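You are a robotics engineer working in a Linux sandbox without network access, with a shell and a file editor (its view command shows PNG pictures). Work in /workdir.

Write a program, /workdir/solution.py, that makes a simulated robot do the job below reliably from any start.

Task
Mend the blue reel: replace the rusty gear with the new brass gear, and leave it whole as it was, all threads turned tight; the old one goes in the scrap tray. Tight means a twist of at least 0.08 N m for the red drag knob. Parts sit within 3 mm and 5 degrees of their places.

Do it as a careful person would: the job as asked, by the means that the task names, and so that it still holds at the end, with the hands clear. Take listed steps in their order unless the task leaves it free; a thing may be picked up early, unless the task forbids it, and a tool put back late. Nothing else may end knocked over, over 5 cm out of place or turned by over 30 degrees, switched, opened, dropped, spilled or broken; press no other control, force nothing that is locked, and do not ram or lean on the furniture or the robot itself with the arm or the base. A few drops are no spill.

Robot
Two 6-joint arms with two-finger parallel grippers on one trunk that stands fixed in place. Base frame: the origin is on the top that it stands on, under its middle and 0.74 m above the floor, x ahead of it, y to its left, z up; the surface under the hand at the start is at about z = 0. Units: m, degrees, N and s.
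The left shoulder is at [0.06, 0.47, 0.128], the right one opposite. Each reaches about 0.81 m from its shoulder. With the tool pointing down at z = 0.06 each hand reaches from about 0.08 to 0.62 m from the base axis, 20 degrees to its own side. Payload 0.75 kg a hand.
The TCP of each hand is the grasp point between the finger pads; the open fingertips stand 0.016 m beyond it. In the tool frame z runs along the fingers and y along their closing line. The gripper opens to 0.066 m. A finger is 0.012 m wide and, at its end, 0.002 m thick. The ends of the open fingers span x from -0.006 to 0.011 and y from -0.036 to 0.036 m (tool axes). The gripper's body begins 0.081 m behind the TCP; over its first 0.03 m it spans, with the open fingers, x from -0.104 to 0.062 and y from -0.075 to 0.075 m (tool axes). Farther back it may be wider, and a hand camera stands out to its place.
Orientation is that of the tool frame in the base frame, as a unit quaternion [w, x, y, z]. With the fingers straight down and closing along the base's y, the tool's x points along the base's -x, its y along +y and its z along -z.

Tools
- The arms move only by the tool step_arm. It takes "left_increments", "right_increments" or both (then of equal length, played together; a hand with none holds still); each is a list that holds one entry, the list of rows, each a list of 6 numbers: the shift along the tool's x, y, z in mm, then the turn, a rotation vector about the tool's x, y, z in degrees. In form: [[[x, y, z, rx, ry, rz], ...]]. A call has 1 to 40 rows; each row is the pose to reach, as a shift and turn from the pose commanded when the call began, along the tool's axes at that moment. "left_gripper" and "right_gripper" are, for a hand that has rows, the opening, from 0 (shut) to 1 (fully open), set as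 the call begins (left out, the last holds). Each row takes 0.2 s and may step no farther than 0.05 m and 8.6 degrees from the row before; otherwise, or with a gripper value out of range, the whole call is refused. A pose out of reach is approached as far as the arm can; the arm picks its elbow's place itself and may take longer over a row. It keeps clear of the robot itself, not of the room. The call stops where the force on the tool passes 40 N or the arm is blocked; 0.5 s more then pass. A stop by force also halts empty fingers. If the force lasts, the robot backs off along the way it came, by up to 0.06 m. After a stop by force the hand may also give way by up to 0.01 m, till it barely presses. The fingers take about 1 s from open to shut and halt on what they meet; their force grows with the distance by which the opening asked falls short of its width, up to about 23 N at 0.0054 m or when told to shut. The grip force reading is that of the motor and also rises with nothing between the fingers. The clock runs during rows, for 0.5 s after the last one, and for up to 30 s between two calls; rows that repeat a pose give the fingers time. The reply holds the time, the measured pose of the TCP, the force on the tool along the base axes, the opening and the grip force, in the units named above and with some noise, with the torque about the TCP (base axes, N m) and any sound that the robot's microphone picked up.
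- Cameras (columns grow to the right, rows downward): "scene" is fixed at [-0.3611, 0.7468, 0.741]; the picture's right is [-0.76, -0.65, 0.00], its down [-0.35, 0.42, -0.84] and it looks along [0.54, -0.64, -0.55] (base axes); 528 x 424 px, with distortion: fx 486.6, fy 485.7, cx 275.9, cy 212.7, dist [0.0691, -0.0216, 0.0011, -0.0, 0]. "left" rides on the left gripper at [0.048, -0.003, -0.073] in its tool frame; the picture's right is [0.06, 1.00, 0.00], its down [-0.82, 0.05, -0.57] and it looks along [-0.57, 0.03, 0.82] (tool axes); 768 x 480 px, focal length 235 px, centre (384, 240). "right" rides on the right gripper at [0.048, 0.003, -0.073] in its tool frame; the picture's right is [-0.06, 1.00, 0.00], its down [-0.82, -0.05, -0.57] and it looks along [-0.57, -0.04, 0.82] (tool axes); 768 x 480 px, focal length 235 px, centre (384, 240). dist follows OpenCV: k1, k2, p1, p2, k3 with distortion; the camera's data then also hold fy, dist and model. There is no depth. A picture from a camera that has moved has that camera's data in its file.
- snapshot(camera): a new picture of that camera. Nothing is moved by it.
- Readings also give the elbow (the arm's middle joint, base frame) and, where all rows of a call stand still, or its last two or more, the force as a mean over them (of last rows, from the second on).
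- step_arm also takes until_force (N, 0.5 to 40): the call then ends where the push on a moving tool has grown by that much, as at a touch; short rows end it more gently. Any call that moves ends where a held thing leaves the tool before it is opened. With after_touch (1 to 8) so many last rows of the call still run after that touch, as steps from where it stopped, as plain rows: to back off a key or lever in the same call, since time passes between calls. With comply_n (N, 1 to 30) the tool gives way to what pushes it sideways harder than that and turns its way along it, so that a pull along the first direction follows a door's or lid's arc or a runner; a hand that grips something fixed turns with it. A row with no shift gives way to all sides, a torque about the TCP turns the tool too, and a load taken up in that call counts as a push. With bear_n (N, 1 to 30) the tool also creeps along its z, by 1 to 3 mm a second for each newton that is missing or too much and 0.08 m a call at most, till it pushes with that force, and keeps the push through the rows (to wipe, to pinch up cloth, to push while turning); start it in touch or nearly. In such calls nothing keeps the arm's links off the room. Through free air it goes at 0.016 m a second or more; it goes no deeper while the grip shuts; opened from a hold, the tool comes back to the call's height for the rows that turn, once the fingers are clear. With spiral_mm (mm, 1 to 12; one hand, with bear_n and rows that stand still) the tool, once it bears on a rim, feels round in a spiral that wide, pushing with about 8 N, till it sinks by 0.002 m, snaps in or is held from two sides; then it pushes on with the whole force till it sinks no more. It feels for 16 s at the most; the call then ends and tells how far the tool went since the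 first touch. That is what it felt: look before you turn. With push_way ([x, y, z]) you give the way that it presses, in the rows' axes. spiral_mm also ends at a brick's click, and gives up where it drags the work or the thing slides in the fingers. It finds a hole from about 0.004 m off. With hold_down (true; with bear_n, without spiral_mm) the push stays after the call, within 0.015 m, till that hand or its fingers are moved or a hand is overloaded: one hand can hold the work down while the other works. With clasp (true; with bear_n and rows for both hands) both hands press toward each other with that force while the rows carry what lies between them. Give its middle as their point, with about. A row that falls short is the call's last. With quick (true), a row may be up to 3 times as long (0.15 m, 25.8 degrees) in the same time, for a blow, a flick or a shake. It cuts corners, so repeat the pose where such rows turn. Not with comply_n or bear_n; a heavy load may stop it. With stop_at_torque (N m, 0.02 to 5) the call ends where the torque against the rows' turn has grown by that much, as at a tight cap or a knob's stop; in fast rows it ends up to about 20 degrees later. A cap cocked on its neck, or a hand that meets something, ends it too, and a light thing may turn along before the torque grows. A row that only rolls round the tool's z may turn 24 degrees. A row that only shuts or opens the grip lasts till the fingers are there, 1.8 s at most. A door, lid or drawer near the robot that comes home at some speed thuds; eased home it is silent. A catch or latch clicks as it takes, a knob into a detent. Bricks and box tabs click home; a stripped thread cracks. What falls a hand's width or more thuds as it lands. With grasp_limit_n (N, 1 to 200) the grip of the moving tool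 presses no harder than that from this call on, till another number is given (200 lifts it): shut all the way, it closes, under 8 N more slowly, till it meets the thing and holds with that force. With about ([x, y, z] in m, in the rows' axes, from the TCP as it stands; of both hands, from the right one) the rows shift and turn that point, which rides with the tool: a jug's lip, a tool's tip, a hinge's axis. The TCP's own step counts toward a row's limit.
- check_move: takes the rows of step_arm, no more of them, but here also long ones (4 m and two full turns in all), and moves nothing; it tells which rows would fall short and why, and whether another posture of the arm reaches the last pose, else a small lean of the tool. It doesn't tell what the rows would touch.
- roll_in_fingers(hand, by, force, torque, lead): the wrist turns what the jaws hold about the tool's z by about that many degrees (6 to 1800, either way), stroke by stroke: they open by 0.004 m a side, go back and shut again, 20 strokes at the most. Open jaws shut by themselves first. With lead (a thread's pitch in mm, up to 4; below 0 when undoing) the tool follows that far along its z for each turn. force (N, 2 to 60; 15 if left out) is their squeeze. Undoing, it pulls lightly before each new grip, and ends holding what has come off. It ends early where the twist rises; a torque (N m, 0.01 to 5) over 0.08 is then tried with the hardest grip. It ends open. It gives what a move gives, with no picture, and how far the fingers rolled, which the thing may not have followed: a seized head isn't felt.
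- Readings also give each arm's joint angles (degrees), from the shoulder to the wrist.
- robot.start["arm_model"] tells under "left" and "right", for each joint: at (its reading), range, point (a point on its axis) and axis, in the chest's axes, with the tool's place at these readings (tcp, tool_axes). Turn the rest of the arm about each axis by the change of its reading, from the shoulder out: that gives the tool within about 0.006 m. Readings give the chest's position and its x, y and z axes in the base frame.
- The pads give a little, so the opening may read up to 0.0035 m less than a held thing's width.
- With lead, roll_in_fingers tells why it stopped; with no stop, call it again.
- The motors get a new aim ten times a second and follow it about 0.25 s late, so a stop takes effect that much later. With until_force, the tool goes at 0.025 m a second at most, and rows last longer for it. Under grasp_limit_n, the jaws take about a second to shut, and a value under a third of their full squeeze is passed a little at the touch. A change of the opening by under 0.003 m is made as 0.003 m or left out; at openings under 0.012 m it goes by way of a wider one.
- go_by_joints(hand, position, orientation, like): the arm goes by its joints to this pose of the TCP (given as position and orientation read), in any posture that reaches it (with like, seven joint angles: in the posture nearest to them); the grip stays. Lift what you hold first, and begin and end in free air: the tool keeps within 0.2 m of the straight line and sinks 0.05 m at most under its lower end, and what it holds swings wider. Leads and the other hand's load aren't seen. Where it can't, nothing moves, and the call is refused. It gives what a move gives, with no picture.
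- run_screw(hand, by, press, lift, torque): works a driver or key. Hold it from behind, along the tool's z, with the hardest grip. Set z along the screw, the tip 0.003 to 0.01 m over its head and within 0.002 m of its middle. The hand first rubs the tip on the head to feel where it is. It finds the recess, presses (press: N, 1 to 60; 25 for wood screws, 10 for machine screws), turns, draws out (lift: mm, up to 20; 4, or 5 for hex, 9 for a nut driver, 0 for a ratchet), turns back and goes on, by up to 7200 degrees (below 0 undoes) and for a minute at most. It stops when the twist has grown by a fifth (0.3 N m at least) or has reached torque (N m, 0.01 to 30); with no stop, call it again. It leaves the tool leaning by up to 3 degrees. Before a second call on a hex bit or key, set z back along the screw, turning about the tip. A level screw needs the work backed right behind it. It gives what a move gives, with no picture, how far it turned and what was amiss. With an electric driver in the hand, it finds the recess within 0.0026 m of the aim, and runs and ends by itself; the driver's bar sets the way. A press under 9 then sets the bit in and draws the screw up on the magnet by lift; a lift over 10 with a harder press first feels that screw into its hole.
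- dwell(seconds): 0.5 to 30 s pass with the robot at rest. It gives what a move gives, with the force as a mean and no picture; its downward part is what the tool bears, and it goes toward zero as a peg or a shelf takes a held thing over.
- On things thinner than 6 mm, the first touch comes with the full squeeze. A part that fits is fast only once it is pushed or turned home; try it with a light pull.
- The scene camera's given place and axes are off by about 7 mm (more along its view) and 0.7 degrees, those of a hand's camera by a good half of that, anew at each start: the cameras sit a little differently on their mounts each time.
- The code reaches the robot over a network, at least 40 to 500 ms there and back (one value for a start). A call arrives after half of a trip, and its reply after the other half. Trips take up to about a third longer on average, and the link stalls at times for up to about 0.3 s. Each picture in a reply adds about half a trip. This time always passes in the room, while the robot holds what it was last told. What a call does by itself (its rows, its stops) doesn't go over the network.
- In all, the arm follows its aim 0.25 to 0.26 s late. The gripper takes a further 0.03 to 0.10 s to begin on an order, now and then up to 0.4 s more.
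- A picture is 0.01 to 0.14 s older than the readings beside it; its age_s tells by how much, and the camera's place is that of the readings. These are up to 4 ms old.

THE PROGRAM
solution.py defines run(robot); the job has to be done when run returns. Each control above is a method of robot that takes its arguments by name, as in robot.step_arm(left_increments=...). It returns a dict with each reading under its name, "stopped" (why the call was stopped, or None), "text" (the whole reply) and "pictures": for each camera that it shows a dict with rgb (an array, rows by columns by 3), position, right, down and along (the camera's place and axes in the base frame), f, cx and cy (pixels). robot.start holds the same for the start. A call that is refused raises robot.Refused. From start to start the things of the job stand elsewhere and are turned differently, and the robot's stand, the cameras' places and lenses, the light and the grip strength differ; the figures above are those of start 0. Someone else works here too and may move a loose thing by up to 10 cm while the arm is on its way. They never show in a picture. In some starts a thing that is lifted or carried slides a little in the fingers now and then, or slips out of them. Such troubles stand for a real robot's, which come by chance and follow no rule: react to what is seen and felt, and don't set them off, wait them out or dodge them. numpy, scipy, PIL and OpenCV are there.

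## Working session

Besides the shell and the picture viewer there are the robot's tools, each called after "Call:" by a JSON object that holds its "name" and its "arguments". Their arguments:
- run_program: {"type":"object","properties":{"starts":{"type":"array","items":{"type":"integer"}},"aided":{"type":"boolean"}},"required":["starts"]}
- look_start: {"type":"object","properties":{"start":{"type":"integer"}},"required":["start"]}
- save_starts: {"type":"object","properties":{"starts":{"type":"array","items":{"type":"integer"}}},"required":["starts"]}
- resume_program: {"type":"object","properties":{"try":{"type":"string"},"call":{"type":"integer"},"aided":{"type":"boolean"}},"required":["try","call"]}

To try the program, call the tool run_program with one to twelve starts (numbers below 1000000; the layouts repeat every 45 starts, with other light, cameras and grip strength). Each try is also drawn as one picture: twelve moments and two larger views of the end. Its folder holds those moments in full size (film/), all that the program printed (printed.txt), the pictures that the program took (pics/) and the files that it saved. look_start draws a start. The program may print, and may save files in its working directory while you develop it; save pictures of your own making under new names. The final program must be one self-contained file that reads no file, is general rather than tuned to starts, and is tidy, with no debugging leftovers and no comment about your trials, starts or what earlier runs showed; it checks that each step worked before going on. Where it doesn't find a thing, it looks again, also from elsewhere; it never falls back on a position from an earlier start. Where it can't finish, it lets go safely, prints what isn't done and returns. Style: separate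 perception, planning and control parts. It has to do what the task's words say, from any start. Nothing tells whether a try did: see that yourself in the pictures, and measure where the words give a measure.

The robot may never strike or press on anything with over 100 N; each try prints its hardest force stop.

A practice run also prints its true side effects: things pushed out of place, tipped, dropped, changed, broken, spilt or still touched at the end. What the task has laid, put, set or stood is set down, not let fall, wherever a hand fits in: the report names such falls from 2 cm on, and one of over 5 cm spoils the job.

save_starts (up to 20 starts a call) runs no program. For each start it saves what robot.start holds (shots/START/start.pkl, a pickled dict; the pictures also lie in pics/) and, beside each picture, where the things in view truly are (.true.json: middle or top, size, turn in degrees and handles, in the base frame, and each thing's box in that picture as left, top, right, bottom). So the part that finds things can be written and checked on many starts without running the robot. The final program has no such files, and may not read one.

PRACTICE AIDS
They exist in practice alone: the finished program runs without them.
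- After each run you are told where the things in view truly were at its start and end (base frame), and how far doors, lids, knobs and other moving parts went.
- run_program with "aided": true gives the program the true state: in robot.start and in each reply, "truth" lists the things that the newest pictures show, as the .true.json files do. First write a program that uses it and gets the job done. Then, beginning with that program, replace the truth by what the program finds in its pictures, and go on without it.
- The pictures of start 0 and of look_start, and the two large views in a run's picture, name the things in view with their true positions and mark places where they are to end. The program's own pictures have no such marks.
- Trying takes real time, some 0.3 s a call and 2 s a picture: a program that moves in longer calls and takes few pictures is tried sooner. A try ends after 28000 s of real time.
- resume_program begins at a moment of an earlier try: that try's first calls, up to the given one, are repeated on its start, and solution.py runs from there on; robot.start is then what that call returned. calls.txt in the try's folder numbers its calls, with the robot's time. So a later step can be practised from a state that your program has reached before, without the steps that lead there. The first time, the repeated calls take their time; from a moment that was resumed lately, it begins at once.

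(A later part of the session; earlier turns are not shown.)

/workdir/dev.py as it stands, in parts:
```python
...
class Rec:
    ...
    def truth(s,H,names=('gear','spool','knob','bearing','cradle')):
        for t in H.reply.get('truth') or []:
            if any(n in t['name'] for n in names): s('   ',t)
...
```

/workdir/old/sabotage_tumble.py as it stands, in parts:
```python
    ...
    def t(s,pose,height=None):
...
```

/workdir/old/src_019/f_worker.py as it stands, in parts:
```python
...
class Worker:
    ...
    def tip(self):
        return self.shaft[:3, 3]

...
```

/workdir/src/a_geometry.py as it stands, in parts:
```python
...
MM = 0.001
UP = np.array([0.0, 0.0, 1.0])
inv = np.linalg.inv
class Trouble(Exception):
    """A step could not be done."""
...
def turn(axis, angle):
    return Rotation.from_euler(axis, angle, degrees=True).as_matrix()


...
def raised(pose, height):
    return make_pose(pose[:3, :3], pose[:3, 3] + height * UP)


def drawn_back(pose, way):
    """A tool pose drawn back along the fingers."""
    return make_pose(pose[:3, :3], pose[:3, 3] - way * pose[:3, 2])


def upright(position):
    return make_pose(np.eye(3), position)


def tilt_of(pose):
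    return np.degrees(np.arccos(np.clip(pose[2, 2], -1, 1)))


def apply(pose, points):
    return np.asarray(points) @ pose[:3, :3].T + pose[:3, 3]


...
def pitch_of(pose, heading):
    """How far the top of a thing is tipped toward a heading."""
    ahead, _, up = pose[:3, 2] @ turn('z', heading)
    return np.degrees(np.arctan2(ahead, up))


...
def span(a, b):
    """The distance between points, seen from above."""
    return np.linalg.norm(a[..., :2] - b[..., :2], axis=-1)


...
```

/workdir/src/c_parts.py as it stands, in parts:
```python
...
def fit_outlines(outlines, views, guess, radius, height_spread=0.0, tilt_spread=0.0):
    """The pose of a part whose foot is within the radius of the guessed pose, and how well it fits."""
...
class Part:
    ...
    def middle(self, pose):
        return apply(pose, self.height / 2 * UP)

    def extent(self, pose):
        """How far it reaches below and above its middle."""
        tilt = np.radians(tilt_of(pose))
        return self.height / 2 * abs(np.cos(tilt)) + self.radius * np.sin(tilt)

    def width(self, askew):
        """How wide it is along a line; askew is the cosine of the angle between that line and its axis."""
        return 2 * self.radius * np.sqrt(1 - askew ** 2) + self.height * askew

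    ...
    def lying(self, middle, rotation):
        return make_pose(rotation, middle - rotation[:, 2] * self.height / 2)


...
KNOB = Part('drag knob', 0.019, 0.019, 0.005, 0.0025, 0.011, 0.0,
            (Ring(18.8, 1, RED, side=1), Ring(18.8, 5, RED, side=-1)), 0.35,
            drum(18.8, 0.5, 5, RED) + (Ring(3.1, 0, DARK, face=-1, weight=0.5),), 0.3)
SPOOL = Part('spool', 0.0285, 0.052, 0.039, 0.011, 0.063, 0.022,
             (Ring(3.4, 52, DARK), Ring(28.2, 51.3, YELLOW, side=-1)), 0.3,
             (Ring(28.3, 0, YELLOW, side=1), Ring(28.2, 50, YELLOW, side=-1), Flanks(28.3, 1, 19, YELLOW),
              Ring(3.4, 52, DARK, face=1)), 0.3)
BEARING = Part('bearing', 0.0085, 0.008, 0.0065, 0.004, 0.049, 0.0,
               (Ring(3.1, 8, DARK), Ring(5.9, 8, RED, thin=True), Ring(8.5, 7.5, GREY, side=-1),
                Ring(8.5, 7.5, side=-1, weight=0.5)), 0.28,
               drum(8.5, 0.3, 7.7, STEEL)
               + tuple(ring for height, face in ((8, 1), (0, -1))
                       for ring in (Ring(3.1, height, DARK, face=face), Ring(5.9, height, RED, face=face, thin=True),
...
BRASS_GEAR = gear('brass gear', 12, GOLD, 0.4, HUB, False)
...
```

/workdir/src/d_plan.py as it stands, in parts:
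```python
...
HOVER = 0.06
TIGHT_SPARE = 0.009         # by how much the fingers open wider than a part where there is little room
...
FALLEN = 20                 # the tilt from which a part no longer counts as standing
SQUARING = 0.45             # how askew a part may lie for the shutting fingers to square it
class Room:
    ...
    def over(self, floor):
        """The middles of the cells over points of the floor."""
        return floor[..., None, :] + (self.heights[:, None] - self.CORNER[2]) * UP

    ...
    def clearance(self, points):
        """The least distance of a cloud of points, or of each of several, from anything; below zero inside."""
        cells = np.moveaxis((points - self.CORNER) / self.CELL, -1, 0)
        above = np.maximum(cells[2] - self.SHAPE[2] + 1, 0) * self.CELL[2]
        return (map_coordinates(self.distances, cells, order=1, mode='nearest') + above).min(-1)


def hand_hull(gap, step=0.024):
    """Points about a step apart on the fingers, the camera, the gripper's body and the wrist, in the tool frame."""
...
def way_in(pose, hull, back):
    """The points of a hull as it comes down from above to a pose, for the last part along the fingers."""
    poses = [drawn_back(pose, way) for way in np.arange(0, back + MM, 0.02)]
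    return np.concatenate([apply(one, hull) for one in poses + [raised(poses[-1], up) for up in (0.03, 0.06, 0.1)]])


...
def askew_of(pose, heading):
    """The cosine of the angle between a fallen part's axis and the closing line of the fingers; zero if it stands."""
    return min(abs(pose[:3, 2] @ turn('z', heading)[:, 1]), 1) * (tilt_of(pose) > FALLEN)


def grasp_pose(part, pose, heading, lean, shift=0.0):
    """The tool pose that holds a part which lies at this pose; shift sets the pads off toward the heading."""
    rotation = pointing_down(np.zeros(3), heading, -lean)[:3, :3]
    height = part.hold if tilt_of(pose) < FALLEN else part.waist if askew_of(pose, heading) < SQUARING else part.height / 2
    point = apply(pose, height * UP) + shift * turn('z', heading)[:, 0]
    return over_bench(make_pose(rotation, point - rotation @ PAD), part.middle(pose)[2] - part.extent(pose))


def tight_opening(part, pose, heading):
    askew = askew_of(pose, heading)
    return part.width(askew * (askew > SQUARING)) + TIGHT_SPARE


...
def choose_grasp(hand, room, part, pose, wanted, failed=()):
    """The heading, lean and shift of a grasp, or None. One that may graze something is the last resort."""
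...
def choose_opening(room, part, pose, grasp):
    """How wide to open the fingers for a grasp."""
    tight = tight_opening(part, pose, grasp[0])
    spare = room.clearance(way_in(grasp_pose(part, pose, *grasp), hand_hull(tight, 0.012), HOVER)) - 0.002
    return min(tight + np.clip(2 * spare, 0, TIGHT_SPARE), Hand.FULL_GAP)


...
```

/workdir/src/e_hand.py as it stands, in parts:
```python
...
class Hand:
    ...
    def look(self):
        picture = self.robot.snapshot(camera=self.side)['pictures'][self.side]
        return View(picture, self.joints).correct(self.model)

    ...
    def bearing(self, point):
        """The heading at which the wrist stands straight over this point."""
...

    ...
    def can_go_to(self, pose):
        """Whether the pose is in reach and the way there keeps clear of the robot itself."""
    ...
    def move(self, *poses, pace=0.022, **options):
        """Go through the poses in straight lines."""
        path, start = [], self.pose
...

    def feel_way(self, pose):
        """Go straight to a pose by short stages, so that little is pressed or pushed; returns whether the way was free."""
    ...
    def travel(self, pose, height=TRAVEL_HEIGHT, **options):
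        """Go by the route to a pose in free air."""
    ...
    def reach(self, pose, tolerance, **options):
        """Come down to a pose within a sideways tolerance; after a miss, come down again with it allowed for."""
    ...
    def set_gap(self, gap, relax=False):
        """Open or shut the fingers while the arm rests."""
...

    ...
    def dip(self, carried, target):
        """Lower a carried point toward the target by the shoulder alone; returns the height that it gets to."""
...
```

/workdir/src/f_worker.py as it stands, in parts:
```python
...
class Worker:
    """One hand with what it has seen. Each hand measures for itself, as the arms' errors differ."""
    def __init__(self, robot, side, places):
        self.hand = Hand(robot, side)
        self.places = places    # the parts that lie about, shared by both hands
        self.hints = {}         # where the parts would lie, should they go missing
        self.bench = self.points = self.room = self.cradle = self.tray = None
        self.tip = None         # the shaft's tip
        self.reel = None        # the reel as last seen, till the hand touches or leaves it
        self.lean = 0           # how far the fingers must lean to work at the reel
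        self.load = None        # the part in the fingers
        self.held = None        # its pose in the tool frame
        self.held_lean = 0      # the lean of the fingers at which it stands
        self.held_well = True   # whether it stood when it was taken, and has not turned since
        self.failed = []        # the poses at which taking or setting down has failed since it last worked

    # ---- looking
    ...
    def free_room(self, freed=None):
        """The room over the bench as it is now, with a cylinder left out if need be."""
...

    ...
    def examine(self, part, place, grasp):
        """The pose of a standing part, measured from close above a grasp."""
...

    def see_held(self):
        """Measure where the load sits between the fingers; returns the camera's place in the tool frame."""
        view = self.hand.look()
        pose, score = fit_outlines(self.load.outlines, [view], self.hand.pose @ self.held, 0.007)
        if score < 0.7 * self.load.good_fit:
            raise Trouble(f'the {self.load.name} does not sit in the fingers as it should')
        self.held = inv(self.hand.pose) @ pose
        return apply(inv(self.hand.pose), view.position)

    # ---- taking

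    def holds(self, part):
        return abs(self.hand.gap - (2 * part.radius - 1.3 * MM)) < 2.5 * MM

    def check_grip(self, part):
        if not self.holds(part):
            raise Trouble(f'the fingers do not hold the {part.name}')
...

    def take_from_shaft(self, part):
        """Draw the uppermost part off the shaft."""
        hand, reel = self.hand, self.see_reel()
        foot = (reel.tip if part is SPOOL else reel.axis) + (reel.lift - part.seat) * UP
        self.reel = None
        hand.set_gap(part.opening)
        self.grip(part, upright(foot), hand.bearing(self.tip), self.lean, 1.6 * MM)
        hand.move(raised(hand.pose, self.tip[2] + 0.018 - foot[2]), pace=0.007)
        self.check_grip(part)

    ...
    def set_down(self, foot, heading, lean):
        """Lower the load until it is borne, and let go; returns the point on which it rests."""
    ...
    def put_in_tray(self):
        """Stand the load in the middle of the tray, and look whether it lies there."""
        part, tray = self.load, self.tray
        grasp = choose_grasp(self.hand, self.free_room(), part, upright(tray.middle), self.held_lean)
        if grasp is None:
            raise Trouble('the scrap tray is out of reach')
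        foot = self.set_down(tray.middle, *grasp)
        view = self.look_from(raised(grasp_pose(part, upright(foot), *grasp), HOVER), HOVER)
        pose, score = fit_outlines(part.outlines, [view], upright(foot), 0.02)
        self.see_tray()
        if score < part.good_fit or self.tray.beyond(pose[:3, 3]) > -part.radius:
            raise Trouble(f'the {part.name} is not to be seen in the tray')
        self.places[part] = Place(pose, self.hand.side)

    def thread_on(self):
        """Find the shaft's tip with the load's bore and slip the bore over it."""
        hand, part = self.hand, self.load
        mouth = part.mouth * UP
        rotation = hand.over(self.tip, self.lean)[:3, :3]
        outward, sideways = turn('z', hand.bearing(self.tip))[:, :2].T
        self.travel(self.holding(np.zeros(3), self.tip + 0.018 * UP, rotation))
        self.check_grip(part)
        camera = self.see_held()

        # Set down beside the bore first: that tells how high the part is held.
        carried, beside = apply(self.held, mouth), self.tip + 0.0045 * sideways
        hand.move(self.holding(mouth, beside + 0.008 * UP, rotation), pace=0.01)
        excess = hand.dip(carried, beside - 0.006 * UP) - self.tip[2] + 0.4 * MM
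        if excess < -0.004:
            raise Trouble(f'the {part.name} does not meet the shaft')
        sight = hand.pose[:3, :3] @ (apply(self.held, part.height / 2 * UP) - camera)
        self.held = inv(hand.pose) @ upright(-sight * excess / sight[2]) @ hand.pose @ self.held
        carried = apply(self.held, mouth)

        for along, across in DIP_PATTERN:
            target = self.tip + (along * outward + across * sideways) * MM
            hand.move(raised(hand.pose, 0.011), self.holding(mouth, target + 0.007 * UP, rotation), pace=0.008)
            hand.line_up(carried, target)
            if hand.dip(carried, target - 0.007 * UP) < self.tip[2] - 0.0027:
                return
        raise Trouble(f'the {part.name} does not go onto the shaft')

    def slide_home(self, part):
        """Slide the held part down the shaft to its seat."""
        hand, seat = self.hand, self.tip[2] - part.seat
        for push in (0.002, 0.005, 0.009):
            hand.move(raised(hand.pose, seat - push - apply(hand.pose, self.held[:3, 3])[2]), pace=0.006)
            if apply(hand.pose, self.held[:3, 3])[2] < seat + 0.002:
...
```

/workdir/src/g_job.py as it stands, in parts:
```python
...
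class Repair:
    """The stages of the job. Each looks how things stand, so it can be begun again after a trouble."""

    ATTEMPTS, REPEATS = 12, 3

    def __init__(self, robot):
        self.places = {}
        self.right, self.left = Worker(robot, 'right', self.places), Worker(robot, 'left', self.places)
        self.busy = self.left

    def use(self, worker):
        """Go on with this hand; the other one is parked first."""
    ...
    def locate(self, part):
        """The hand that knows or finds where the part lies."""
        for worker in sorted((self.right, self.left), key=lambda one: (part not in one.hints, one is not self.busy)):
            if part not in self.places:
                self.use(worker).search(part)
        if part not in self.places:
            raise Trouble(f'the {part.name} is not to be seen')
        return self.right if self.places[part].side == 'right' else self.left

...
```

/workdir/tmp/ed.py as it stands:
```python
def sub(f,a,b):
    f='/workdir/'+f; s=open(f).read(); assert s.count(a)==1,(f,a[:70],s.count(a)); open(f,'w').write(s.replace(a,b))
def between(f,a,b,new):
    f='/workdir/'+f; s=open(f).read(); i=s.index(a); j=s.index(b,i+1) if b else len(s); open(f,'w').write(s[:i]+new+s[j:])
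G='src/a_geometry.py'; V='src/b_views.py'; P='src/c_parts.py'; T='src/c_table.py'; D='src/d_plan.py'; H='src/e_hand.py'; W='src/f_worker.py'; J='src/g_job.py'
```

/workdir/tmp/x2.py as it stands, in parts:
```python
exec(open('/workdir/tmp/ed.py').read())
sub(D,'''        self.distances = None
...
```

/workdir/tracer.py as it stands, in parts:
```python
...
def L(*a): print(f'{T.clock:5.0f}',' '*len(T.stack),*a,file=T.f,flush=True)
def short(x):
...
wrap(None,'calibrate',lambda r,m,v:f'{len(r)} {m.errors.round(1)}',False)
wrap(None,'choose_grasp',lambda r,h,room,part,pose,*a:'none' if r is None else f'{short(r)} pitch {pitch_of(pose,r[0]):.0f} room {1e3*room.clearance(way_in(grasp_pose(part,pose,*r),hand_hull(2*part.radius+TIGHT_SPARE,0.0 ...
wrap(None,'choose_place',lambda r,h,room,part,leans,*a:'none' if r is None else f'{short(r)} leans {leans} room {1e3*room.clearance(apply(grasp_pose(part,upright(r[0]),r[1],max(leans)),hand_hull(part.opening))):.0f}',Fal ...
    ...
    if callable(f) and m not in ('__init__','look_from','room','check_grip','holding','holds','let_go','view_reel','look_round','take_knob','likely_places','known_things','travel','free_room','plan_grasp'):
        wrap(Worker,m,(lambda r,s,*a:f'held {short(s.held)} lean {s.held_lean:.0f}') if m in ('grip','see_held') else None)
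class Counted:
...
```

```bash
cd /workdir; cat > tmp/p2.py <<'E'
exec(open('/workdir/tmp/ed.py').read())
sub(W,"""        self.held_well = True   # whether it stood when it was taken, and has not turned since
""","""        self.held_well = True   # whether it stood when it was taken, and has not turned since
        self.held_askew = False
""")
sub(W,'''    def see_held(self):
        """Measure where the load sits between the fingers; returns the camera's place in the tool frame."""
        view = self.hand.look()
        pose, score = fit_outlines(self.load.outlines, [view], self.hand.pose @ self.held, 0.007)
        if score < 0.7 * self.load.good_fit:
            raise Trouble(f'the {self.load.name} does not sit in the fingers as it should')
        self.held = inv(self.hand.pose) @ pose
        return apply(inv(self.hand.pose), view.position)
''','''    def see_held(self):
        """Measure where the load sits between the fingers; returns the camera's place in the tool frame."""
        view = self.hand.look()
        pose, score = fit_outlines(self.load.outlines, [view], self.hand.pose @ self.held, 0.007)
        if score < 0.7 * self.load.good_fit:
            self.held_well = False
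            raise Trouble(f'the {self.load.name} does not sit in the fingers as it should')
        self.held = inv(self.hand.pose) @ pose
        return apply(inv(self.hand.pose), view.position)

    def load_has_shifted(self):
        """Whether the load no longer shows where it was measured between the fingers."""
        expected = self.hand.pose @ self.held
        pose, score = fit_outlines(self.load.outlines, [self.hand.look()], expected, 0.007)
        return score < 0.4 * self.load.good_fit or span(pose[:3, 3], expected[:3, 3]) > 3 * MM
''')
between(W,"    def holds(self, part):","    def take_from_shaft(",'''    def holds(self, part, askew=False):
        """Whether the fingers stand as far apart as the part is wide."""
        widths = part.width(np.linspace(0, askew, 20)) - 1.3 * MM
        return widths.min() - 2.5 * MM < self.hand.gap < widths.max() + 2.5 * MM

    def check_grip(self, part, askew=False):
        if not self.holds(part, askew):
            raise Trouble(f'the fingers do not hold the {part.name}')

    def plan_grasp(self, part, pose, heading=None):
        """The heading, lean and shift at which to take a part, or None."""
        room = self.free_room((part.middle(pose), part.radius, part.extent(pose)))
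        return choose_grasp(self.hand, room, part, pose, self.lean, self.failed) if heading is None else (heading, self.lean)

    def grip(self, part, pose, grasp, tolerance):
        """Come down round a part with the opened fingers and shut them, which squares it unless it lies too askew."""
        hand, (heading, lean) = self.hand, grasp[:2]
        askew = askew_of(pose, heading) > SQUARING
        hand.reach(grasp_pose(part, pose, *grasp), tolerance)
        hand.set_gap(0, relax=True)
        self.check_grip(part, askew)
        self.failed.clear()
        self.load, self.held_lean, self.held_well = part, lean, tilt_of(pose) < FALLEN
        if not askew:
            self.held_lean += pitch_of(pose, heading)
            pose = part.lying(part.middle(pose), turn('z', heading) @ turn('y', pitch_of(pose, heading)))
        self.held = inv(hand.pose) @ pose

    def pick_up(self, part):
        """Pick a part up from its place; returns whether it is held so that it can go onto the shaft."""
        hand, place = self.hand, self.places.pop(part)
        pose = place.pose if place.close else upright(place.pose[:3, 3])
        self.hints[part] = part.middle(pose)
        grasp = self.plan_grasp(part, pose, place.heading)
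        if grasp is None:
            raise Trouble(f'the {hand.side} hand cannot get at the {part.name}')
        if place.close:
            self.travel(drawn_back(grasp_pose(part, pose, *grasp), HOVER))
        else:
            pose = self.examine(part, place, grasp_pose(part, pose, *grasp))
            hand.move(drawn_back(grasp_pose(part, pose, *grasp), HOVER))
        self.failed.append(grasp_pose(part, pose, *grasp))
        hand.set_gap(choose_opening(self.room, part, pose, grasp) if place.close else part.opening)
        if not hand.feel_way(drawn_back(self.failed[-1], 0.02)):
            raise Trouble(f'something is in the way to the {part.name}')
        self.grip(part, pose, grasp, 2.2 * MM)
        hand.move(drawn_back(hand.pose, HOVER))
        self.check_grip(part, askew_of(pose, grasp[0]) > SQUARING)
        return grasp[1] == self.lean and tilt_of(pose) == 0

''')
sub(W,"        self.held_askew = False\n","")
sub(W,"self.grip(part, upright(foot), hand.bearing(self.tip), self.lean, 1.6 * MM)","self.grip(part, upright(foot), (hand.bearing(self.tip), self.lean), 1.6 * MM)")
sub(W,"foot = self.set_down(tray.middle, *grasp)","foot = self.set_down(tray.middle, *grasp[:2])")
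sub(W,"""            if hand.dip(carried, target - 0.007 * UP) < self.tip[2] - 0.0027:
                return
        raise Trouble(f'the {part.name} does not go onto the shaft')
""","""            if hand.dip(carried, target - 0.007 * UP) < self.tip[2] - 0.0027:
                break
        else:
            raise Trouble(f'the {part.name} does not go onto the shaft')
        if self.load_has_shifted():
            self.held_well = False
            hand.move(raised(hand.pose, 0.025), pace=0.008)
            raise Trouble(f'the {part.name} has slid off the shaft')
""")
sub(J,"""        for worker in sorted((self.right, self.left), key=lambda one: (part not in one.hints, one is not self.busy)):
""","""        def rank(one):
            return len(one.failed) > 1, part not in one.hints, one is not self.busy

        for worker in sorted((self.right, self.left), key=rank):
""")
sub(J,"raise Trouble(f'the {part.name} is not to be seen')","raise Trouble(f'the {part.name} is not to be seen where a hand can take it')")
sub(J,"ATTEMPTS, REPEATS = 12, 3","ATTEMPTS, REPEATS = 12, 4")
E
python3 tmp/p2.py; python3 tmp/names.py; cat old/sabotage_032.py; cat tmp/ev tmp/lt tmp/drops.py
```

```text
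undefined set()
unused {None, '__init__', 'run', '_'}
attrs? set()
long [] 2051
# practice only: strip the reel, then let parts fall on the way to it and have the program get them back
def lab(robot):
    rng=np.random.default_rng(int(abs(np.sum(robot.start['right_position']+robot.start['left_position']+robot.start['right_force']))*1e4))
    job=Repair(robot); Repair.REPEATS=2
    for st in (job.survey,job.unscrew_knob,job.strip_reel):
        if not job.persist(st): return
    parts=[BEARING,BEARING,BEARING,KNOB,KNOB,SPOOL,BRASS_GEAR,BRASS_GEAR]; score=[]; got={}
    def take(): got['w']=job.fetch(part)
    part=None
    while T.clock<2700 and parts:
        if part is None:
            part=parts[rng.integers(len(parts))]
            if not job.persist(take): parts=[p for p in parts if p is not part]; score.append('?'+part.name); part=None; job.busy.recover(); continue
        w=got['w']; h=w.hand
        try:
            route=h.route(w.holding(np.zeros(3),w.tip+0.018*UP,h.over(w.tip,w.lean)[:3,:3]))
            w.reel=None; h.play(route[:int(len(route)*rng.uniform(0.25,1))+1]); L('SABOTAGE',part.name,short(h.position)); h.set_gap(h.gap+0.008); h.set_gap(0)
        except Trouble as e: L('!! lab',e)
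        t=T.clock; w.recover(); job.use(job.right).see_reel()
        def regain(): job.fetch(part).put_aside()
        ok=job.persist(regain); L('RESULT',part.name,ok,round(T.clock-t)); score.append(('+' if ok else '-')+part.name)
        if not ok: parts=[p for p in parts if p is not part]; job.busy.recover()
        part=None
    job.persist(job.withdraw); print(' '.join(score))
globals()['_run']=lab
#!/bin/bash
# tmp/ev RUN FROM TO : events only
W=${W:-135} /workdir/tmp/lt $1 $2 $3 | grep -E "SABOT|TRUE|!!|STOP|SOUND|fit_any|new_things|choose_grasp|choose_place|grip held|=====|set_down|> orbit|> search|> recover|feel_way False|read_reel None" | grep -v -E "${X:-^$}"
#!/bin/bash
# tmp/lt RUN FROM TO : compact log between two times
grep -v -E "< (line_up|anchor|roll_by|set_gap|dip)|> see_reel|fit_outlines.*0\.0[0-9]*\)$|> take_knob|> leave_reel" /workdir/runs/$1/log.txt | awk -v a=${2:-0} -v b=${3:-99999} '$1>=a && $1<=b' | sed -e 's/; the commanded pose is now the measured one//' -e 's/  */ /g' -e 's/\[ /[/g' -e 's/ \]/]/g' | grep -v -E "${X:-^$}" | cut -c1-${W:-150}
import glob,re,sys
for f in sorted(glob.glob('runs/'+sys.argv[1]+'*/log.txt')):
    L=open(f).read().splitlines()
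    for i,l in enumerate(L):
        if 'SABOTAGE' in l:
            part=re.search(r'SABOTAGE ([a-z ]*) \[',l)[1]; key={'bearing':'spool bearing','spool':'gold spool','drag knob':'red drag knob'}.get(part,part); true=res=''; n=0
            for m in L[i+1:]:
                if 'TRUE '+key in m and not true: true=m.split(key)[1]
                n+='> set_down' in m
                if 'RESULT' in m: res=' '.join(m.split()[-2:]); break
            print(re.sub(r' +',' ',f"{f[14:17]} {l.split()[0]} {part} {l.split(part)[1]} -> {true} {res} regrasps {n}").replace('. ',' ').replace('[ ','['))
```

```bash
cd /workdir; cat old/sabotage_tumble.py; cat ckpt.py; python3 - <<'E'
import pickle
T=pickle.load(open('/workdir/tmp/truths.pkl','rb'))
print([(n,t['reel cradle']['centre'][1]) for n,t in enumerate(T) if 'reel cradle' in t and t['reel cradle']['centre'][1]>-0.04])
E
```

```text
def setup(robot):
    rng=np.random.default_rng(int(abs(np.sum(robot.start['right_position']+robot.start['left_position']+robot.start['right_force']))*1e4))
    ev=[(p,ph) for p in (KNOB,SPOOL,BEARING) for ph in ('away','back','tip')]+[(RUSTY_GEAR,'away'),(BRASS_GEAR,'back'),(BRASS_GEAR,'back'),(BRASS_GEAR,'tip')]
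    plan={ev[i] for i in rng.choice(len(ev),3,replace=False)}; L('PLAN',[(p.name,ph) for p,ph in plan])
    def drop(w,why):
        h=w.hand; L('SABOTAGE',w.load.name,why,short(h.position)); h.set_gap(h.gap+0.008); h.set_gap(0); raise Trouble('sabotage')
    travel=Worker.travel; see=Worker.see_held
    def t(s,pose,height=None):
        ph='away' if any(x.startswith('set_down') for x in T.stack) else 'back'
        if s.load and (s.load,ph) in plan:
            plan.discard((s.load,ph)); h=s.hand; route=h.route(pose); far=[j for j in route if span(h.model.tool(j)[:3,3],s.tip)>0.07 and h.model.tool(j)[2,3]>0.15]
            j=far[rng.integers(len(far))]; k=[i for i,x in enumerate(route) if x is j][0]; h.play(route[:k+1])
            if rng.random()<0.8:
                for _ in range(20):
                    p=h.over(h.position,rng.uniform(-30,50),0,rng.choice([-1,1])*rng.uniform(35,60))
                    if h.can_go_to(p): h.travel(p,0.1); break
            drop(s,ph)
        return travel(s,pose,height)
    def sh(s):
        r=see(s)
        if (s.load,'tip') in plan:
            plan.discard((s.load,'tip')); a=rng.uniform(0,6.3); d=rng.uniform(0.002,0.005)
            s.hand.move(s.holding(np.zeros(3),s.tip+[d*np.cos(a),d*np.sin(a),0.008],s.hand.pose[:3,:3])); drop(s,'tip')
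        return r
    Worker.travel=t; Worker.see_held=sh
setup(robot)
# development: saving and loading of views and program state
import pickle,shutil,os
def save_view(v): pickle.dump(dict(v.__dict__),open(f'views/{v.id}.pkl','wb'))
def load_view(run,i):
    v=View.__new__(View); v.__dict__.update(pickle.load(open(f'{run}/views/{i}.pkl','rb'))); return v
def save_state(path,state):
    class Pk(pickle.Pickler):
        def persistent_id(s,o):
            if isinstance(o,type) and globals().get(o.__name__) is o and o.__name__ in ('Repair','Worker','Hand','Chain','ArmModel','Place','Reel','Tray','Cradle'): return ('name',o.__name__)
            if isinstance(o,Part): return ('name',[k for k,x in globals().items() if x is o and k.isupper()][0])
            if type(o).__name__=='Counted': return ('robot',)
            if isinstance(o,Bench): return ('bench',o.made_from,[(v.pose,v.tool) for v in o.views])
            if type(o).__name__=='Room': return ('none',)
            if isinstance(o,dict) and 'pictures' in o: return ('value',{k:x for k,x in o.items() if k not in('pictures','truth')})
    Pk(open(path,'wb')).dump(state)
def load_state(run,call,robot=None,copy=False):
    class Un(pickle.Unpickler):
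        def persistent_load(s,p):
            if p[0]=='name': return globals()[p[1]]
            if p[0]=='robot': return robot
            if p[0]=='value': return p[1]
            if p[0]=='bench':
                views=[load_view(run,i) for i in p[1][0]]
                for v,(pose,tool) in zip(views,p[2]):
                    v.pose,v.tool=pose,tool
                    if copy: save_view(v)
                b=Bench(views,p[1][1]); b.made_from=p[1]; return b
    return Un(open(f'{run}/ck/{call}.pkl','rb')).load()
[(3, 0.0), (19, 0.0), (22, 0.0), (31, 0.0), (44, 0.0)]
```

```bash
cd /workdir; cat > sabotage.py <<'E'
def setup(robot):
    rng=np.random.default_rng(int(abs(np.sum(robot.start['right_position']+robot.start['left_position']+robot.start['right_force']))*1e4))
    parts=(BRASS_GEAR,BEARING,SPOOL,KNOB)
    plan={(p,'tip') for p in parts if rng.random()<0.5}|{(p,'drop') for p in (BRASS_GEAR,BEARING,KNOB) if rng.random()<0.6}
    force={p for p in parts if rng.random()<0.6}; L('PLAN',[(p.name,ph) for p,ph in plan],[p.name for p in force])
    thread=Worker.thread_on; awk=awkwardness; grip=Worker.grip
    def th(s):
        h=s.hand
        if (s.load,'drop') in plan:
            plan.discard((s.load,'drop')); room=s.free_room()
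            for _ in range(400):
                a=rng.uniform(0,6.3); pos=np.r_[s.tip[:2]+rng.uniform(0.08,0.13)*np.array([np.cos(a),np.sin(a)]),rng.uniform(0.06,0.1)]
                p=h.over(pos,rng.uniform(-30,40),rng.uniform(-90,90),rng.choice([-1,1])*rng.uniform(40,60))
                if room.clearance(way_in(p,hand_hull(0.04),0))>0.012 and apply(p,hand_hull(0.04))[:,2].min()>0.02 and h.can_go_to(p):
                    s.travel(p); L('SABOTAGE',s.load.name,short(h.position)); h.set_gap(h.gap+0.008); h.set_gap(0); raise Trouble('sabotage %.3f'%rng.random())
        if (s.load,'tip') in plan:
            plan.discard((s.load,'tip')); a=np.radians(h.bearing(s.tip)+rng.choice([0,180])+rng.uniform(-50,50)); d=rng.uniform(0.004,0.007)
            s.tip=s.tip+[d*np.cos(a),d*np.sin(a),0]; L('SABOTIP',s.load.name,round(d*1e3,1),round(np.degrees(a)-h.bearing(s.tip)))
        return thread(s)
    def aw(part,pose,heading,lean,wanted):
        return awk(part,pose,heading,lean,wanted)-0.5*(part in force and askew_of(pose,heading)>SQUARING)
    def gr(s,part,pose,grasp,tol):
        if askew_of(pose,grasp[0])>SQUARING: force.discard(part); L('ASKEW',part.name,round(askew_of(pose,grasp[0]),2))
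        return grip(s,part,pose,grasp,tol)
    Worker.thread_on=th; Worker.grip=gr; globals()['awkwardness']=aw
setup(robot)
E
python3 - <<'E'
s=open('/workdir/tracer.py').read()
s=s.replace("""f'{short(r)} pitch {pitch_of(pose,r[0]):.0f} room {1e3*room.clearance(way_in(grasp_pose(part,pose,*r),hand_hull(2*part.radius+TIGHT_SPARE,0.012),HOVER)):.0f}'""","""f'{short(tuple(r))} pitch {pitch_of(pose,r[0]):.0f} askew {askew_of(pose,r[0]):.2f} room {1e3*room.clearance(way_in(grasp_pose(part,pose,*r),hand_hull(tight_opening(part,pose,r[0]),0.012),HOVER)):.0f}'""")
s=s.replace("if m in ('grip','see_held') else None)","if m in ('grip','see_held') else (lambda r,s:f'{r} {s.load.name} true tilt {[t[\"tilt\"] for n,t in T.truth.items() if n.endswith(s.load.name) and (s.load is not SPOOL or \"gold\" in n)]}') if m=='load_has_shifted' else None)")
open('/workdir/tracer.py','w').write(s)
E
sed -i 's/SABOT|TRUE/SABOT|ASKEW|has_shifted [TF]|TRUE/' tmp/ev; tmp/trace; rm -rf runs/032_start20[4-9]/views runs/028_start*/views.bak; df -h /workdir | tail -1
```

```text
/dev/vda        252G   18G   65G  22% /
```

Call:
{"name": "run_program", "arguments": {"starts": [121,117,120,214,215,216,217,218,219,224], "aided": true}}

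```text
start 121: the program ran to its end; ended at 2070 s after 810 calls; force stops 8, the hardest at 47 N; side effects: surf cradle was pushed out of place; picture: runs/045_start121/film.png
truly, at the start (base frame, m): brass gear middle [0.223, 0.228, 0.01], turned 31.0 degrees; gold spool middle [0.155, 0.0, 0.133], turned -90.0 degrees; red drag knob middle [0.155, 0.0, 0.169], turned -90.0 degrees; surf scrap top [0.085, -0.231, 0.004], turned -67.0 degrees; blue reel middle [0.168, 0.021, 0.091], turned -90.0 degrees; leaflet middle [0.469, -0.122, 0.133], turned -84.0 degrees; reel cradle middle [0.155, 0.0, 0.02], turned -90.0 degrees; scrap tray middle [0.085, -0.231, 0.011], turned -67.0 degrees; service mat middle [0.14, 0.261, 0.002], turned -68.0 degrees
truly, at the end (base frame, m): brass gear middle [0.207, -0.007, 0.122], turned 18.0 degrees; gold spool middle [0.304, -0.095, 0.026], turned -144.0 degrees; red drag knob middle [0.219, -0.159, 0.01], turned 4.0 degrees; rusty gear middle [0.083, -0.233, 0.01], turned -123.0 degrees; surf scrap top [0.085, -0.231, 0.004], turned -67.0 degrees; service mat middle [0.14, 0.261, 0.002], turned -68.0 degrees; scrap tray middle [0.085, -0.231, 0.011], turned -67.0 degrees; leaflet middle [0.469, -0.122, 0.133], turned -84.0 degrees; blue reel middle [0.227, 0.01, 0.099], turned -102.0 degrees; reel cradle middle [0.217, -0.009, 0.027], turned -103.0 degrees
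Trouble: the right arm was stopped: stopped in row 3 (right hand): the force on the tool passed its limit at 40 N (the readings are from after the stop); the commanded pose is now the measured one.
Trouble: sabotage 0.919.
Trouble: something is in the way of the right hand.
Trouble: something is in the way to the bearing.
Trouble: something is in the way to the bearing.
Trouble: the left arm was stopped: stopped in row 9 (left hand): the force on the tool passed its limit at 40 N (the readings are from after the stop); the commanded pose is now the measured one.
Trouble: the left arm was stopped: stopped in row 24 (left hand): the force on the tool passed its limit at 40 N (the readings are from after the stop); the commanded pose is now the measured one.
Trouble: the left arm was stopped: stopped in row 6 (left hand): the force on the tool passed its limit at 45 N (the readings are from after the stop); the commanded pose is now the measured one.
Trouble: the left arm was stopped: stopped in row 6 (left hand): the force on the tool passed its limit at 40 N (the readings are from after the stop); the commanded pose is now the measured one.
Trouble: the left arm was stopped: stopped in row 8 (left hand): the force on the tool passed its limit at 47 N (the readings are from after the stop); the commanded pose is now the measured one.
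Trouble: the left arm was stopped: stopped in row 21 (left hand): the force on the tool passed its limit at 45 N (the readings are from after the stop); the commanded pose is now the measured one.
Trouble: the left arm was stopped: stopped in row 8 (left hand): the force on the tool passed its limit at 47 N (the readings are from after the stop); the commanded pose is now the measured one.
Not done: put the reel together with the brass gear; turn the drag knob tight.

start 117: the program ran to its end; ended at 1454 s after 721 calls; force stops 0; side effects: none; picture: runs/045_start117/film.png
truly, at the start (base frame, m): brass gear middle [0.323, 0.074, 0.006], turned -112.0 degrees; gold spool middle [0.155, -0.05, 0.133], turned -90.0 degrees; red drag knob middle [0.155, -0.05, 0.169], turned -90.0 degrees; surf scrap top [0.134, -0.276, 0.004], turned -63.0 degrees; leaflet middle [0.418, -0.201, 0.133], turned -74.0 degrees; blue reel middle [0.169, -0.029, 0.091], turned -90.0 degrees; scrap tray middle [0.134, -0.276, 0.011], turned -63.0 degrees; reel cradle middle [0.155, -0.05, 0.02], turned -90.0 degrees; service mat middle [0.136, 0.219, 0.002], turned -86.0 degrees
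truly, at the end (base frame, m): brass gear middle [0.155, -0.05, 0.116], turned -81.0 degrees; spool bearing middle [0.155, -0.05, 0.125], turned -126.0 degrees; gold spool middle [0.155, -0.05, 0.133], turned -91.0 degrees; red drag knob middle [0.155, -0.05, 0.169], turned -32.0 degrees; rusty gear middle [0.137, -0.275, 0.01], turned -107.0 degrees; surf scrap top [0.134, -0.276, 0.004], turned -63.0 degrees; scrap tray middle [0.134, -0.276, 0.011], turned -63.0 degrees; leaflet middle [0.418, -0.201, 0.133], turned -74.0 degrees; service mat middle [0.136, 0.219, 0.002], turned -86.0 degrees; blue reel middle [0.169, -0.029, 0.091], turned -91.0 degrees; reel cradle middle [0.155, -0.05, 0.02], turned -90.0 degrees
Trouble: sabotage 0.923.
Trouble: the fingers do not hold the brass gear.
Trouble: the right arm was stopped: stopped in row 3 (right hand): the held thing left the tool; the commanded pose is now the measured one.
Trouble: the bearing does not go onto the shaft.
Trouble: the fingers do not hold the bearing.
The reel is mended.

start 120: the program ran to its end; ended at 1725 s after 778 calls; force stops 0; side effects: none; picture: runs/045_start120/film.png
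truly, at the start (base frame, m): brass gear middle [0.175, 0.307, 0.01], turned -103.0 degrees; gold spool middle [0.155, -0.05, 0.133], turned -90.0 degrees; red drag knob middle [0.155, -0.05, 0.169], turned -90.0 degrees; surf scrap top [0.128, -0.23, 0.004], turned -101.0 degrees; leaflet middle [0.408, -0.206, 0.133], turned -88.0 degrees; blue reel middle [0.169, -0.029, 0.091], turned -90.0 degrees; reel cradle middle [0.155, -0.05, 0.02], turned -90.0 degrees; scrap tray middle [0.128, -0.23, 0.011], turned -101.0 degrees; service mat middle [0.1, 0.223, 0.002], turned -88.0 degrees
truly, at the end (base frame, m): brass gear middle [0.155, -0.05, 0.116], turned -48.0 degrees; spool bearing middle [0.155, -0.05, 0.125], turned 145.0 degrees; gold spool middle [0.155, -0.05, 0.133], turned -92.0 degrees; red drag knob middle [0.155, -0.05, 0.169], turned 17.0 degrees; rusty gear middle [0.128, -0.23, 0.01], turned -152.0 degrees; surf scrap top [0.128, -0.23, 0.004], turned -101.0 degrees; leaflet middle [0.408, -0.206, 0.133], turned -88.0 degrees; scrap tray middle [0.128, -0.23, 0.011], turned -101.0 degrees; service mat middle [0.103, 0.219, 0.002], turned -89.0 degrees; blue reel middle [0.169, -0.03, 0.091], turned -91.0 degrees; reel cradle middle [0.155, -0.05, 0.02], turned -90.0 degrees
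Trouble: the brass gear does not go onto the shaft.
Trouble: sabotage 0.501.
Trouble: the drag knob does not go onto the shaft.
The reel is mended.

start 214: the program ran to its end; ended at 1283 s after 566 calls; force stops 0; side effects: none; picture: runs/045_start214/film.png
truly, at the start (base frame, m): brass gear middle [0.317, 0.141, 0.006], turned -89.0 degrees; gold spool middle [0.155, -0.05, 0.133], turned -90.0 degrees; red drag knob middle [0.155, -0.05, 0.169], turned -90.0 degrees; surf scrap top [0.092, -0.246, 0.004], turned -102.0 degrees; leaflet middle [0.471, -0.231, 0.133], turned -96.0 degrees; blue reel middle [0.169, -0.029, 0.091], turned -90.0 degrees; reel cradle middle [0.155, -0.05, 0.02], turned -90.0 degrees; scrap tray middle [0.092, -0.246, 0.011], turned -102.0 degrees; service mat middle [0.112, 0.188, 0.002], turned -89.0 degrees
truly, at the end (base frame, m): brass gear middle [0.079, -0.045, 0.012], turned 118.0 degrees; spool bearing middle [0.249, -0.275, 0.004], turned -120.0 degrees; gold spool middle [0.295, -0.143, 0.026], turned -102.0 degrees; red drag knob middle [0.223, -0.204, 0.01], turned 5.0 degrees; rusty gear middle [0.091, -0.246, 0.01], turned -23.0 degrees; surf scrap top [0.092, -0.246, 0.004], turned -102.0 degrees; blue reel middle [0.168, -0.029, 0.091], turned -90.0 degrees; reel cradle middle [0.155, -0.05, 0.02], turned -90.0 degrees; service mat middle [0.112, 0.188, 0.002], turned -89.0 degrees; scrap tray middle [0.092, -0.246, 0.011], turned -102.0 degrees
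Trouble: the left arm was stopped: stopped in row 3 (left hand): the held thing left the tool; the commanded pose is now the measured one.
Trouble: the brass gear is not to be seen where a hand can take it.
Trouble: the right hand cannot reach [-0.015 -0.036  0.3  ].
Trouble: the right hand cannot reach [-0.015 -0.036  0.3  ].
Trouble: the right hand cannot reach [-0.015 -0.037  0.3  ].
Trouble: the right hand cannot reach [-0.015 -0.037  0.3  ].
Trouble: the right hand cannot reach [-0.015 -0.037  0.3  ].
Trouble: the right hand cannot reach [-0.015 -0.037  0.3  ].
Trouble: the right hand cannot reach [-0.015 -0.037  0.3  ].
Trouble: the right hand cannot reach [-0.015 -0.037  0.3  ].
Trouble: the right hand cannot reach [-0.015 -0.038  0.3  ].
Trouble: the right hand cannot reach [-0.015 -0.038  0.3  ].
Trouble: the right hand cannot reach [-0.016 -0.039  0.3  ].
Trouble: the right hand cannot reach [-0.015 -0.039  0.3  ].
Trouble: the right hand cannot reach [-0.016 -0.04   0.3  ].
Trouble: the right hand cannot reach [-0.017 -0.041  0.3  ].
Trouble: the right hand cannot reach [-0.017 -0.041  0.3  ].
Trouble: the right hand cannot reach [-0.017 -0.042  0.3  ].
Trouble: the right hand cannot reach [-0.017 -0.042  0.3  ].
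Trouble: the right hand cannot reach [-0.018 -0.043  0.3  ].
Not done: put the reel together with the brass gear; turn the drag knob tight.

start 215: the program ran to its end; ended at 2921 s after 1267 calls; force stops 0; side effects: surf knob on the floor; picture: runs/045_start215/film.png
truly, at the start (base frame, m): brass gear middle [0.266, 0.264, 0.006], turned -167.0 degrees; gold spool middle [0.155, -0.05, 0.133], turned -90.0 degrees; red drag knob middle [0.155, -0.05, 0.169], turned -90.0 degrees; surf scrap top [0.163, -0.227, 0.004], turned -94.0 degrees; leaflet middle [0.404, -0.215, 0.133], turned -91.0 degrees; blue reel middle [0.169, -0.029, 0.091], turned -90.0 degrees; scrap tray middle [0.163, -0.227, 0.011], turned -94.0 degrees; reel cradle middle [0.155, -0.05, 0.02], turned -90.0 degrees; service mat middle [0.107, 0.227, 0.002], turned -91.0 degrees
truly, at the end (base frame, m): gold spool middle [0.155, -0.051, 0.133], turned -82.0 degrees; rusty gear middle [0.163, -0.23, 0.01], turned -150.0 degrees; surf scrap top [0.163, -0.227, 0.004], turned -94.0 degrees; leaflet middle [0.404, -0.215, 0.133], turned -91.0 degrees; scrap tray middle [0.163, -0.227, 0.011], turned -94.0 degrees; service mat middle [0.107, 0.227, 0.002], turned -91.0 degrees; blue reel middle [0.169, -0.03, 0.091], turned -90.0 degrees; reel cradle middle [0.155, -0.05, 0.02], turned -90.0 degrees
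Trouble: sabotage 0.750.
Trouble: sabotage 0.897.
Trouble: the bearing does not sit in the fingers as it should.
Trouble: the right arm was stopped: stopped in row 7 (right hand): the held thing left the tool; the commanded pose is now the measured one.
Trouble: the right arm was stopped: stopped in row 1 (right hand): the held thing left the tool; the commanded pose is now the measured one.
Trouble: the drag knob is not to be seen where a hand can take it.
Trouble: the drag knob is not to be seen where a hand can take it.
Trouble: the drag knob is not to be seen where a hand can take it.
Trouble: the drag knob is not to be seen where a hand can take it.
Not done: put the reel together with the brass gear; turn the drag knob tight.

start 216: the program ran to its end; ended at 1531 s after 644 calls; force stops 0; side effects: none; picture: runs/045_start216/film.png
truly, at the start (base frame, m): brass gear middle [0.317, 0.316, 0.006], turned 84.0 degrees; gold spool middle [0.155, -0.05, 0.133], turned -90.0 degrees; red drag knob middle [0.155, -0.05, 0.169], turned -90.0 degrees; surf scrap top [0.124, -0.252, 0.004], turned -100.0 degrees; blue reel middle [0.169, -0.029, 0.091], turned -90.0 degrees; leaflet middle [0.468, -0.196, 0.133], turned -88.0 degrees; reel cradle middle [0.155, -0.05, 0.02], turned -90.0 degrees; scrap tray middle [0.124, -0.252, 0.011], turned -100.0 degrees; service mat middle [0.118, 0.22, 0.002], turned -85.0 degrees
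truly, at the end (base frame, m): brass gear middle [0.155, -0.05, 0.116], turned 34.0 degrees; spool bearing middle [0.156, -0.05, 0.125], turned -19.0 degrees; gold spool middle [0.155, -0.05, 0.133], turned -92.0 degrees; red drag knob middle [0.155, -0.05, 0.169], turned -71.0 degrees; rusty gear middle [0.122, -0.251, 0.01], turned -154.0 degrees; surf scrap top [0.124, -0.252, 0.004], turned -100.0 degrees; scrap tray middle [0.124, -0.252, 0.011], turned -100.0 degrees; service mat middle [0.118, 0.22, 0.002], turned -85.0 degrees; leaflet middle [0.468, -0.196, 0.133], turned -88.0 degrees; blue reel middle [0.169, -0.03, 0.091], turned -91.0 degrees; reel cradle middle [0.155, -0.05, 0.02], turned -90.0 degrees
Trouble: sabotage 0.053.
Trouble: sabotage 0.559.
The reel is mended.

start 217: the program ran to its end; ended at 2470 s after 1018 calls; force stops 0; side effects: none; picture: runs/045_start217/film.png
truly, at the start (base frame, m): brass gear middle [0.326, 0.087, 0.006], turned -125.0 degrees; gold spool middle [0.155, -0.05, 0.133], turned -90.0 degrees; red drag knob middle [0.155, -0.05, 0.169], turned -90.0 degrees; surf scrap top [0.135, -0.249, 0.004], turned -110.0 degrees; leaflet middle [0.462, -0.173, 0.133], turned -86.0 degrees; scrap tray middle [0.135, -0.249, 0.011], turned -110.0 degrees; white bulk line middle [0.68, -0.505, 0.038], turned -85.0 degrees; service mat middle [0.109, 0.23, 0.002], turned -92.0 degrees
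truly, at the end (base frame, m): brass gear middle [0.155, -0.05, 0.116], turned -150.0 degrees; spool bearing middle [0.155, -0.05, 0.125], turned 13.0 degrees; gold spool middle [0.155, -0.05, 0.133], turned -92.0 degrees; red drag knob middle [0.155, -0.05, 0.169], turned -37.0 degrees; rusty gear middle [0.135, -0.251, 0.01], turned -36.0 degrees; surf scrap top [0.135, -0.249, 0.004], turned -110.0 degrees; scrap tray middle [0.135, -0.249, 0.011], turned -110.0 degrees; service mat middle [0.109, 0.23, 0.002], turned -92.0 degrees; leaflet middle [0.462, -0.173, 0.133], turned -86.0 degrees; blue reel middle [0.169, -0.03, 0.091], turned -91.0 degrees; reel cradle middle [0.155, -0.05, 0.02], turned -90.0 degrees
Trouble: sabotage 0.548.
Trouble: something is in the way of the right hand.
Trouble: something is in the way of the right hand.
Trouble: the bearing does not go onto the shaft.
Trouble: the fingers do not hold the bearing.
Trouble: sabotage 0.515.
The reel is mended.

start 218: the program ran to its end; ended at 943 s after 509 calls; force stops 0; side effects: none; picture: runs/045_start218/film.png
truly, at the start (base frame, m): brass gear middle [0.359, 0.183, 0.006], turned 6.0 degrees; gold spool middle [0.155, -0.05, 0.133], turned -90.0 degrees; red drag knob middle [0.155, -0.05, 0.169], turned -90.0 degrees; surf scrap top [0.1, -0.252, 0.004], turned -111.0 degrees; blue reel middle [0.169, -0.029, 0.091], turned -90.0 degrees; leaflet middle [0.454, -0.239, 0.133], turned -102.0 degrees; reel cradle middle [0.155, -0.05, 0.02], turned -90.0 degrees; service mat middle [0.122, 0.191, 0.002], turned -72.0 degrees; scrap tray middle [0.1, -0.252, 0.011], turned -111.0 degrees
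truly, at the end (base frame, m): brass gear middle [0.155, -0.05, 0.116], turned -23.0 degrees; spool bearing middle [0.155, -0.05, 0.125], turned -87.0 degrees; gold spool middle [0.155, -0.05, 0.133], turned -92.0 degrees; red drag knob middle [0.155, -0.05, 0.169], turned -38.0 degrees; rusty gear middle [0.102, -0.253, 0.01], turned -8.0 degrees; surf scrap top [0.1, -0.252, 0.004], turned -111.0 degrees; scrap tray middle [0.1, -0.252, 0.011], turned -111.0 degrees; leaflet middle [0.454, -0.239, 0.133], turned -102.0 degrees; service mat middle [0.122, 0.191, 0.002], turned -72.0 degrees; blue reel middle [0.169, -0.029, 0.091], turned -91.0 degrees; reel cradle middle [0.155, -0.05, 0.02], turned -90.0 degrees
Trouble: the spool sticks on the shaft.
The reel is mended.

start 219: the program ran to its end; ended at 1664 s after 781 calls; force stops 2, the hardest at 44 N; side effects: none; picture: runs/045_start219/film.png
truly, at the start (base frame, m): brass gear middle [0.259, 0.172, 0.006], turned -100.0 degrees; gold spool middle [0.155, -0.05, 0.133], turned -90.0 degrees; red drag knob middle [0.155, -0.05, 0.169], turned -90.0 degrees; surf scrap top [0.144, -0.25, 0.004], turned -88.0 degrees; leaflet middle [0.403, -0.185, 0.133], turned -90.0 degrees; scrap tray middle [0.144, -0.25, 0.011], turned -88.0 degrees; blue reel middle [0.169, -0.029, 0.091], turned -90.0 degrees; reel cradle middle [0.155, -0.05, 0.02], turned -90.0 degrees
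truly, at the end (base frame, m): brass gear middle [0.155, -0.05, 0.116], turned -125.0 degrees; gold spool middle [0.155, -0.05, 0.133], turned 169.0 degrees; red drag knob middle [0.155, -0.05, 0.169], turned -33.0 degrees; rusty gear middle [0.143, -0.232, 0.01], turned -124.0 degrees; surf scrap top [0.142, -0.272, 0.004], turned -90.0 degrees; scrap tray middle [0.142, -0.272, 0.011], turned -90.0 degrees; leaflet middle [0.403, -0.185, 0.133], turned -90.0 degrees; service mat middle [0.088, 0.209, 0.002], turned -95.0 degrees; blue reel middle [0.169, -0.03, 0.091], turned -91.0 degrees; reel cradle middle [0.155, -0.05, 0.02], turned -90.0 degrees
Trouble: the right arm was stopped: stopped in row 2 (right hand): the force on the tool passed its limit at 40 N (the readings are from after the stop); the commanded pose is now the measured one.
Trouble: sabotage 0.066.
Trouble: the right arm was stopped: stopped in row 3 (right hand): the force on the tool passed its limit at 44 N (the readings are from after the stop); the commanded pose is now the measured one.
Trouble: the spool does not go onto the shaft.
Trouble: the spool is not where it was.
The reel is mended.

start 224: the program ran to its end; ended at 1266 s after 629 calls; force stops 0; side effects: none; picture: runs/045_start224/film.png
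truly, at the start (base frame, m): brass gear middle [0.246, 0.261, 0.006], turned 157.0 degrees; gold spool middle [0.155, 0.0, 0.133], turned -90.0 degrees; red drag knob middle [0.155, 0.0, 0.169], turned -90.0 degrees; surf scrap top [0.161, -0.214, 0.004], turned -65.0 degrees; leaflet middle [0.439, -0.141, 0.133], turned -101.0 degrees; blue reel middle [0.169, 0.021, 0.091], turned -90.0 degrees; scrap tray middle [0.161, -0.214, 0.011], turned -65.0 degrees; reel cradle middle [0.155, 0.0, 0.02], turned -90.0 degrees; service mat middle [0.131, 0.266, 0.002], turned -91.0 degrees
truly, at the end (base frame, m): brass gear middle [0.155, 0.0, 0.116], turned 126.0 degrees; spool bearing middle [0.155, 0.0, 0.125], turned -87.0 degrees; gold spool middle [0.155, 0.0, 0.133], turned -91.0 degrees; red drag knob middle [0.155, 0.0, 0.169], turned 37.0 degrees; rusty gear middle [0.161, -0.216, 0.01], turned -111.0 degrees; surf scrap top [0.161, -0.214, 0.004], turned -65.0 degrees; service mat middle [0.131, 0.266, 0.002], turned -91.0 degrees; scrap tray middle [0.161, -0.214, 0.011], turned -65.0 degrees; leaflet middle [0.439, -0.141, 0.133], turned -101.0 degrees; blue reel middle [0.169, 0.02, 0.091], turned -91.0 degrees
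Trouble: sabotage 0.271.
Trouble: the right arm was stopped: stopped in row 6 (right hand): the held thing left the tool; the commanded pose is now the measured one.
Trouble: something is in the way of the right hand.
The reel is mended.
```

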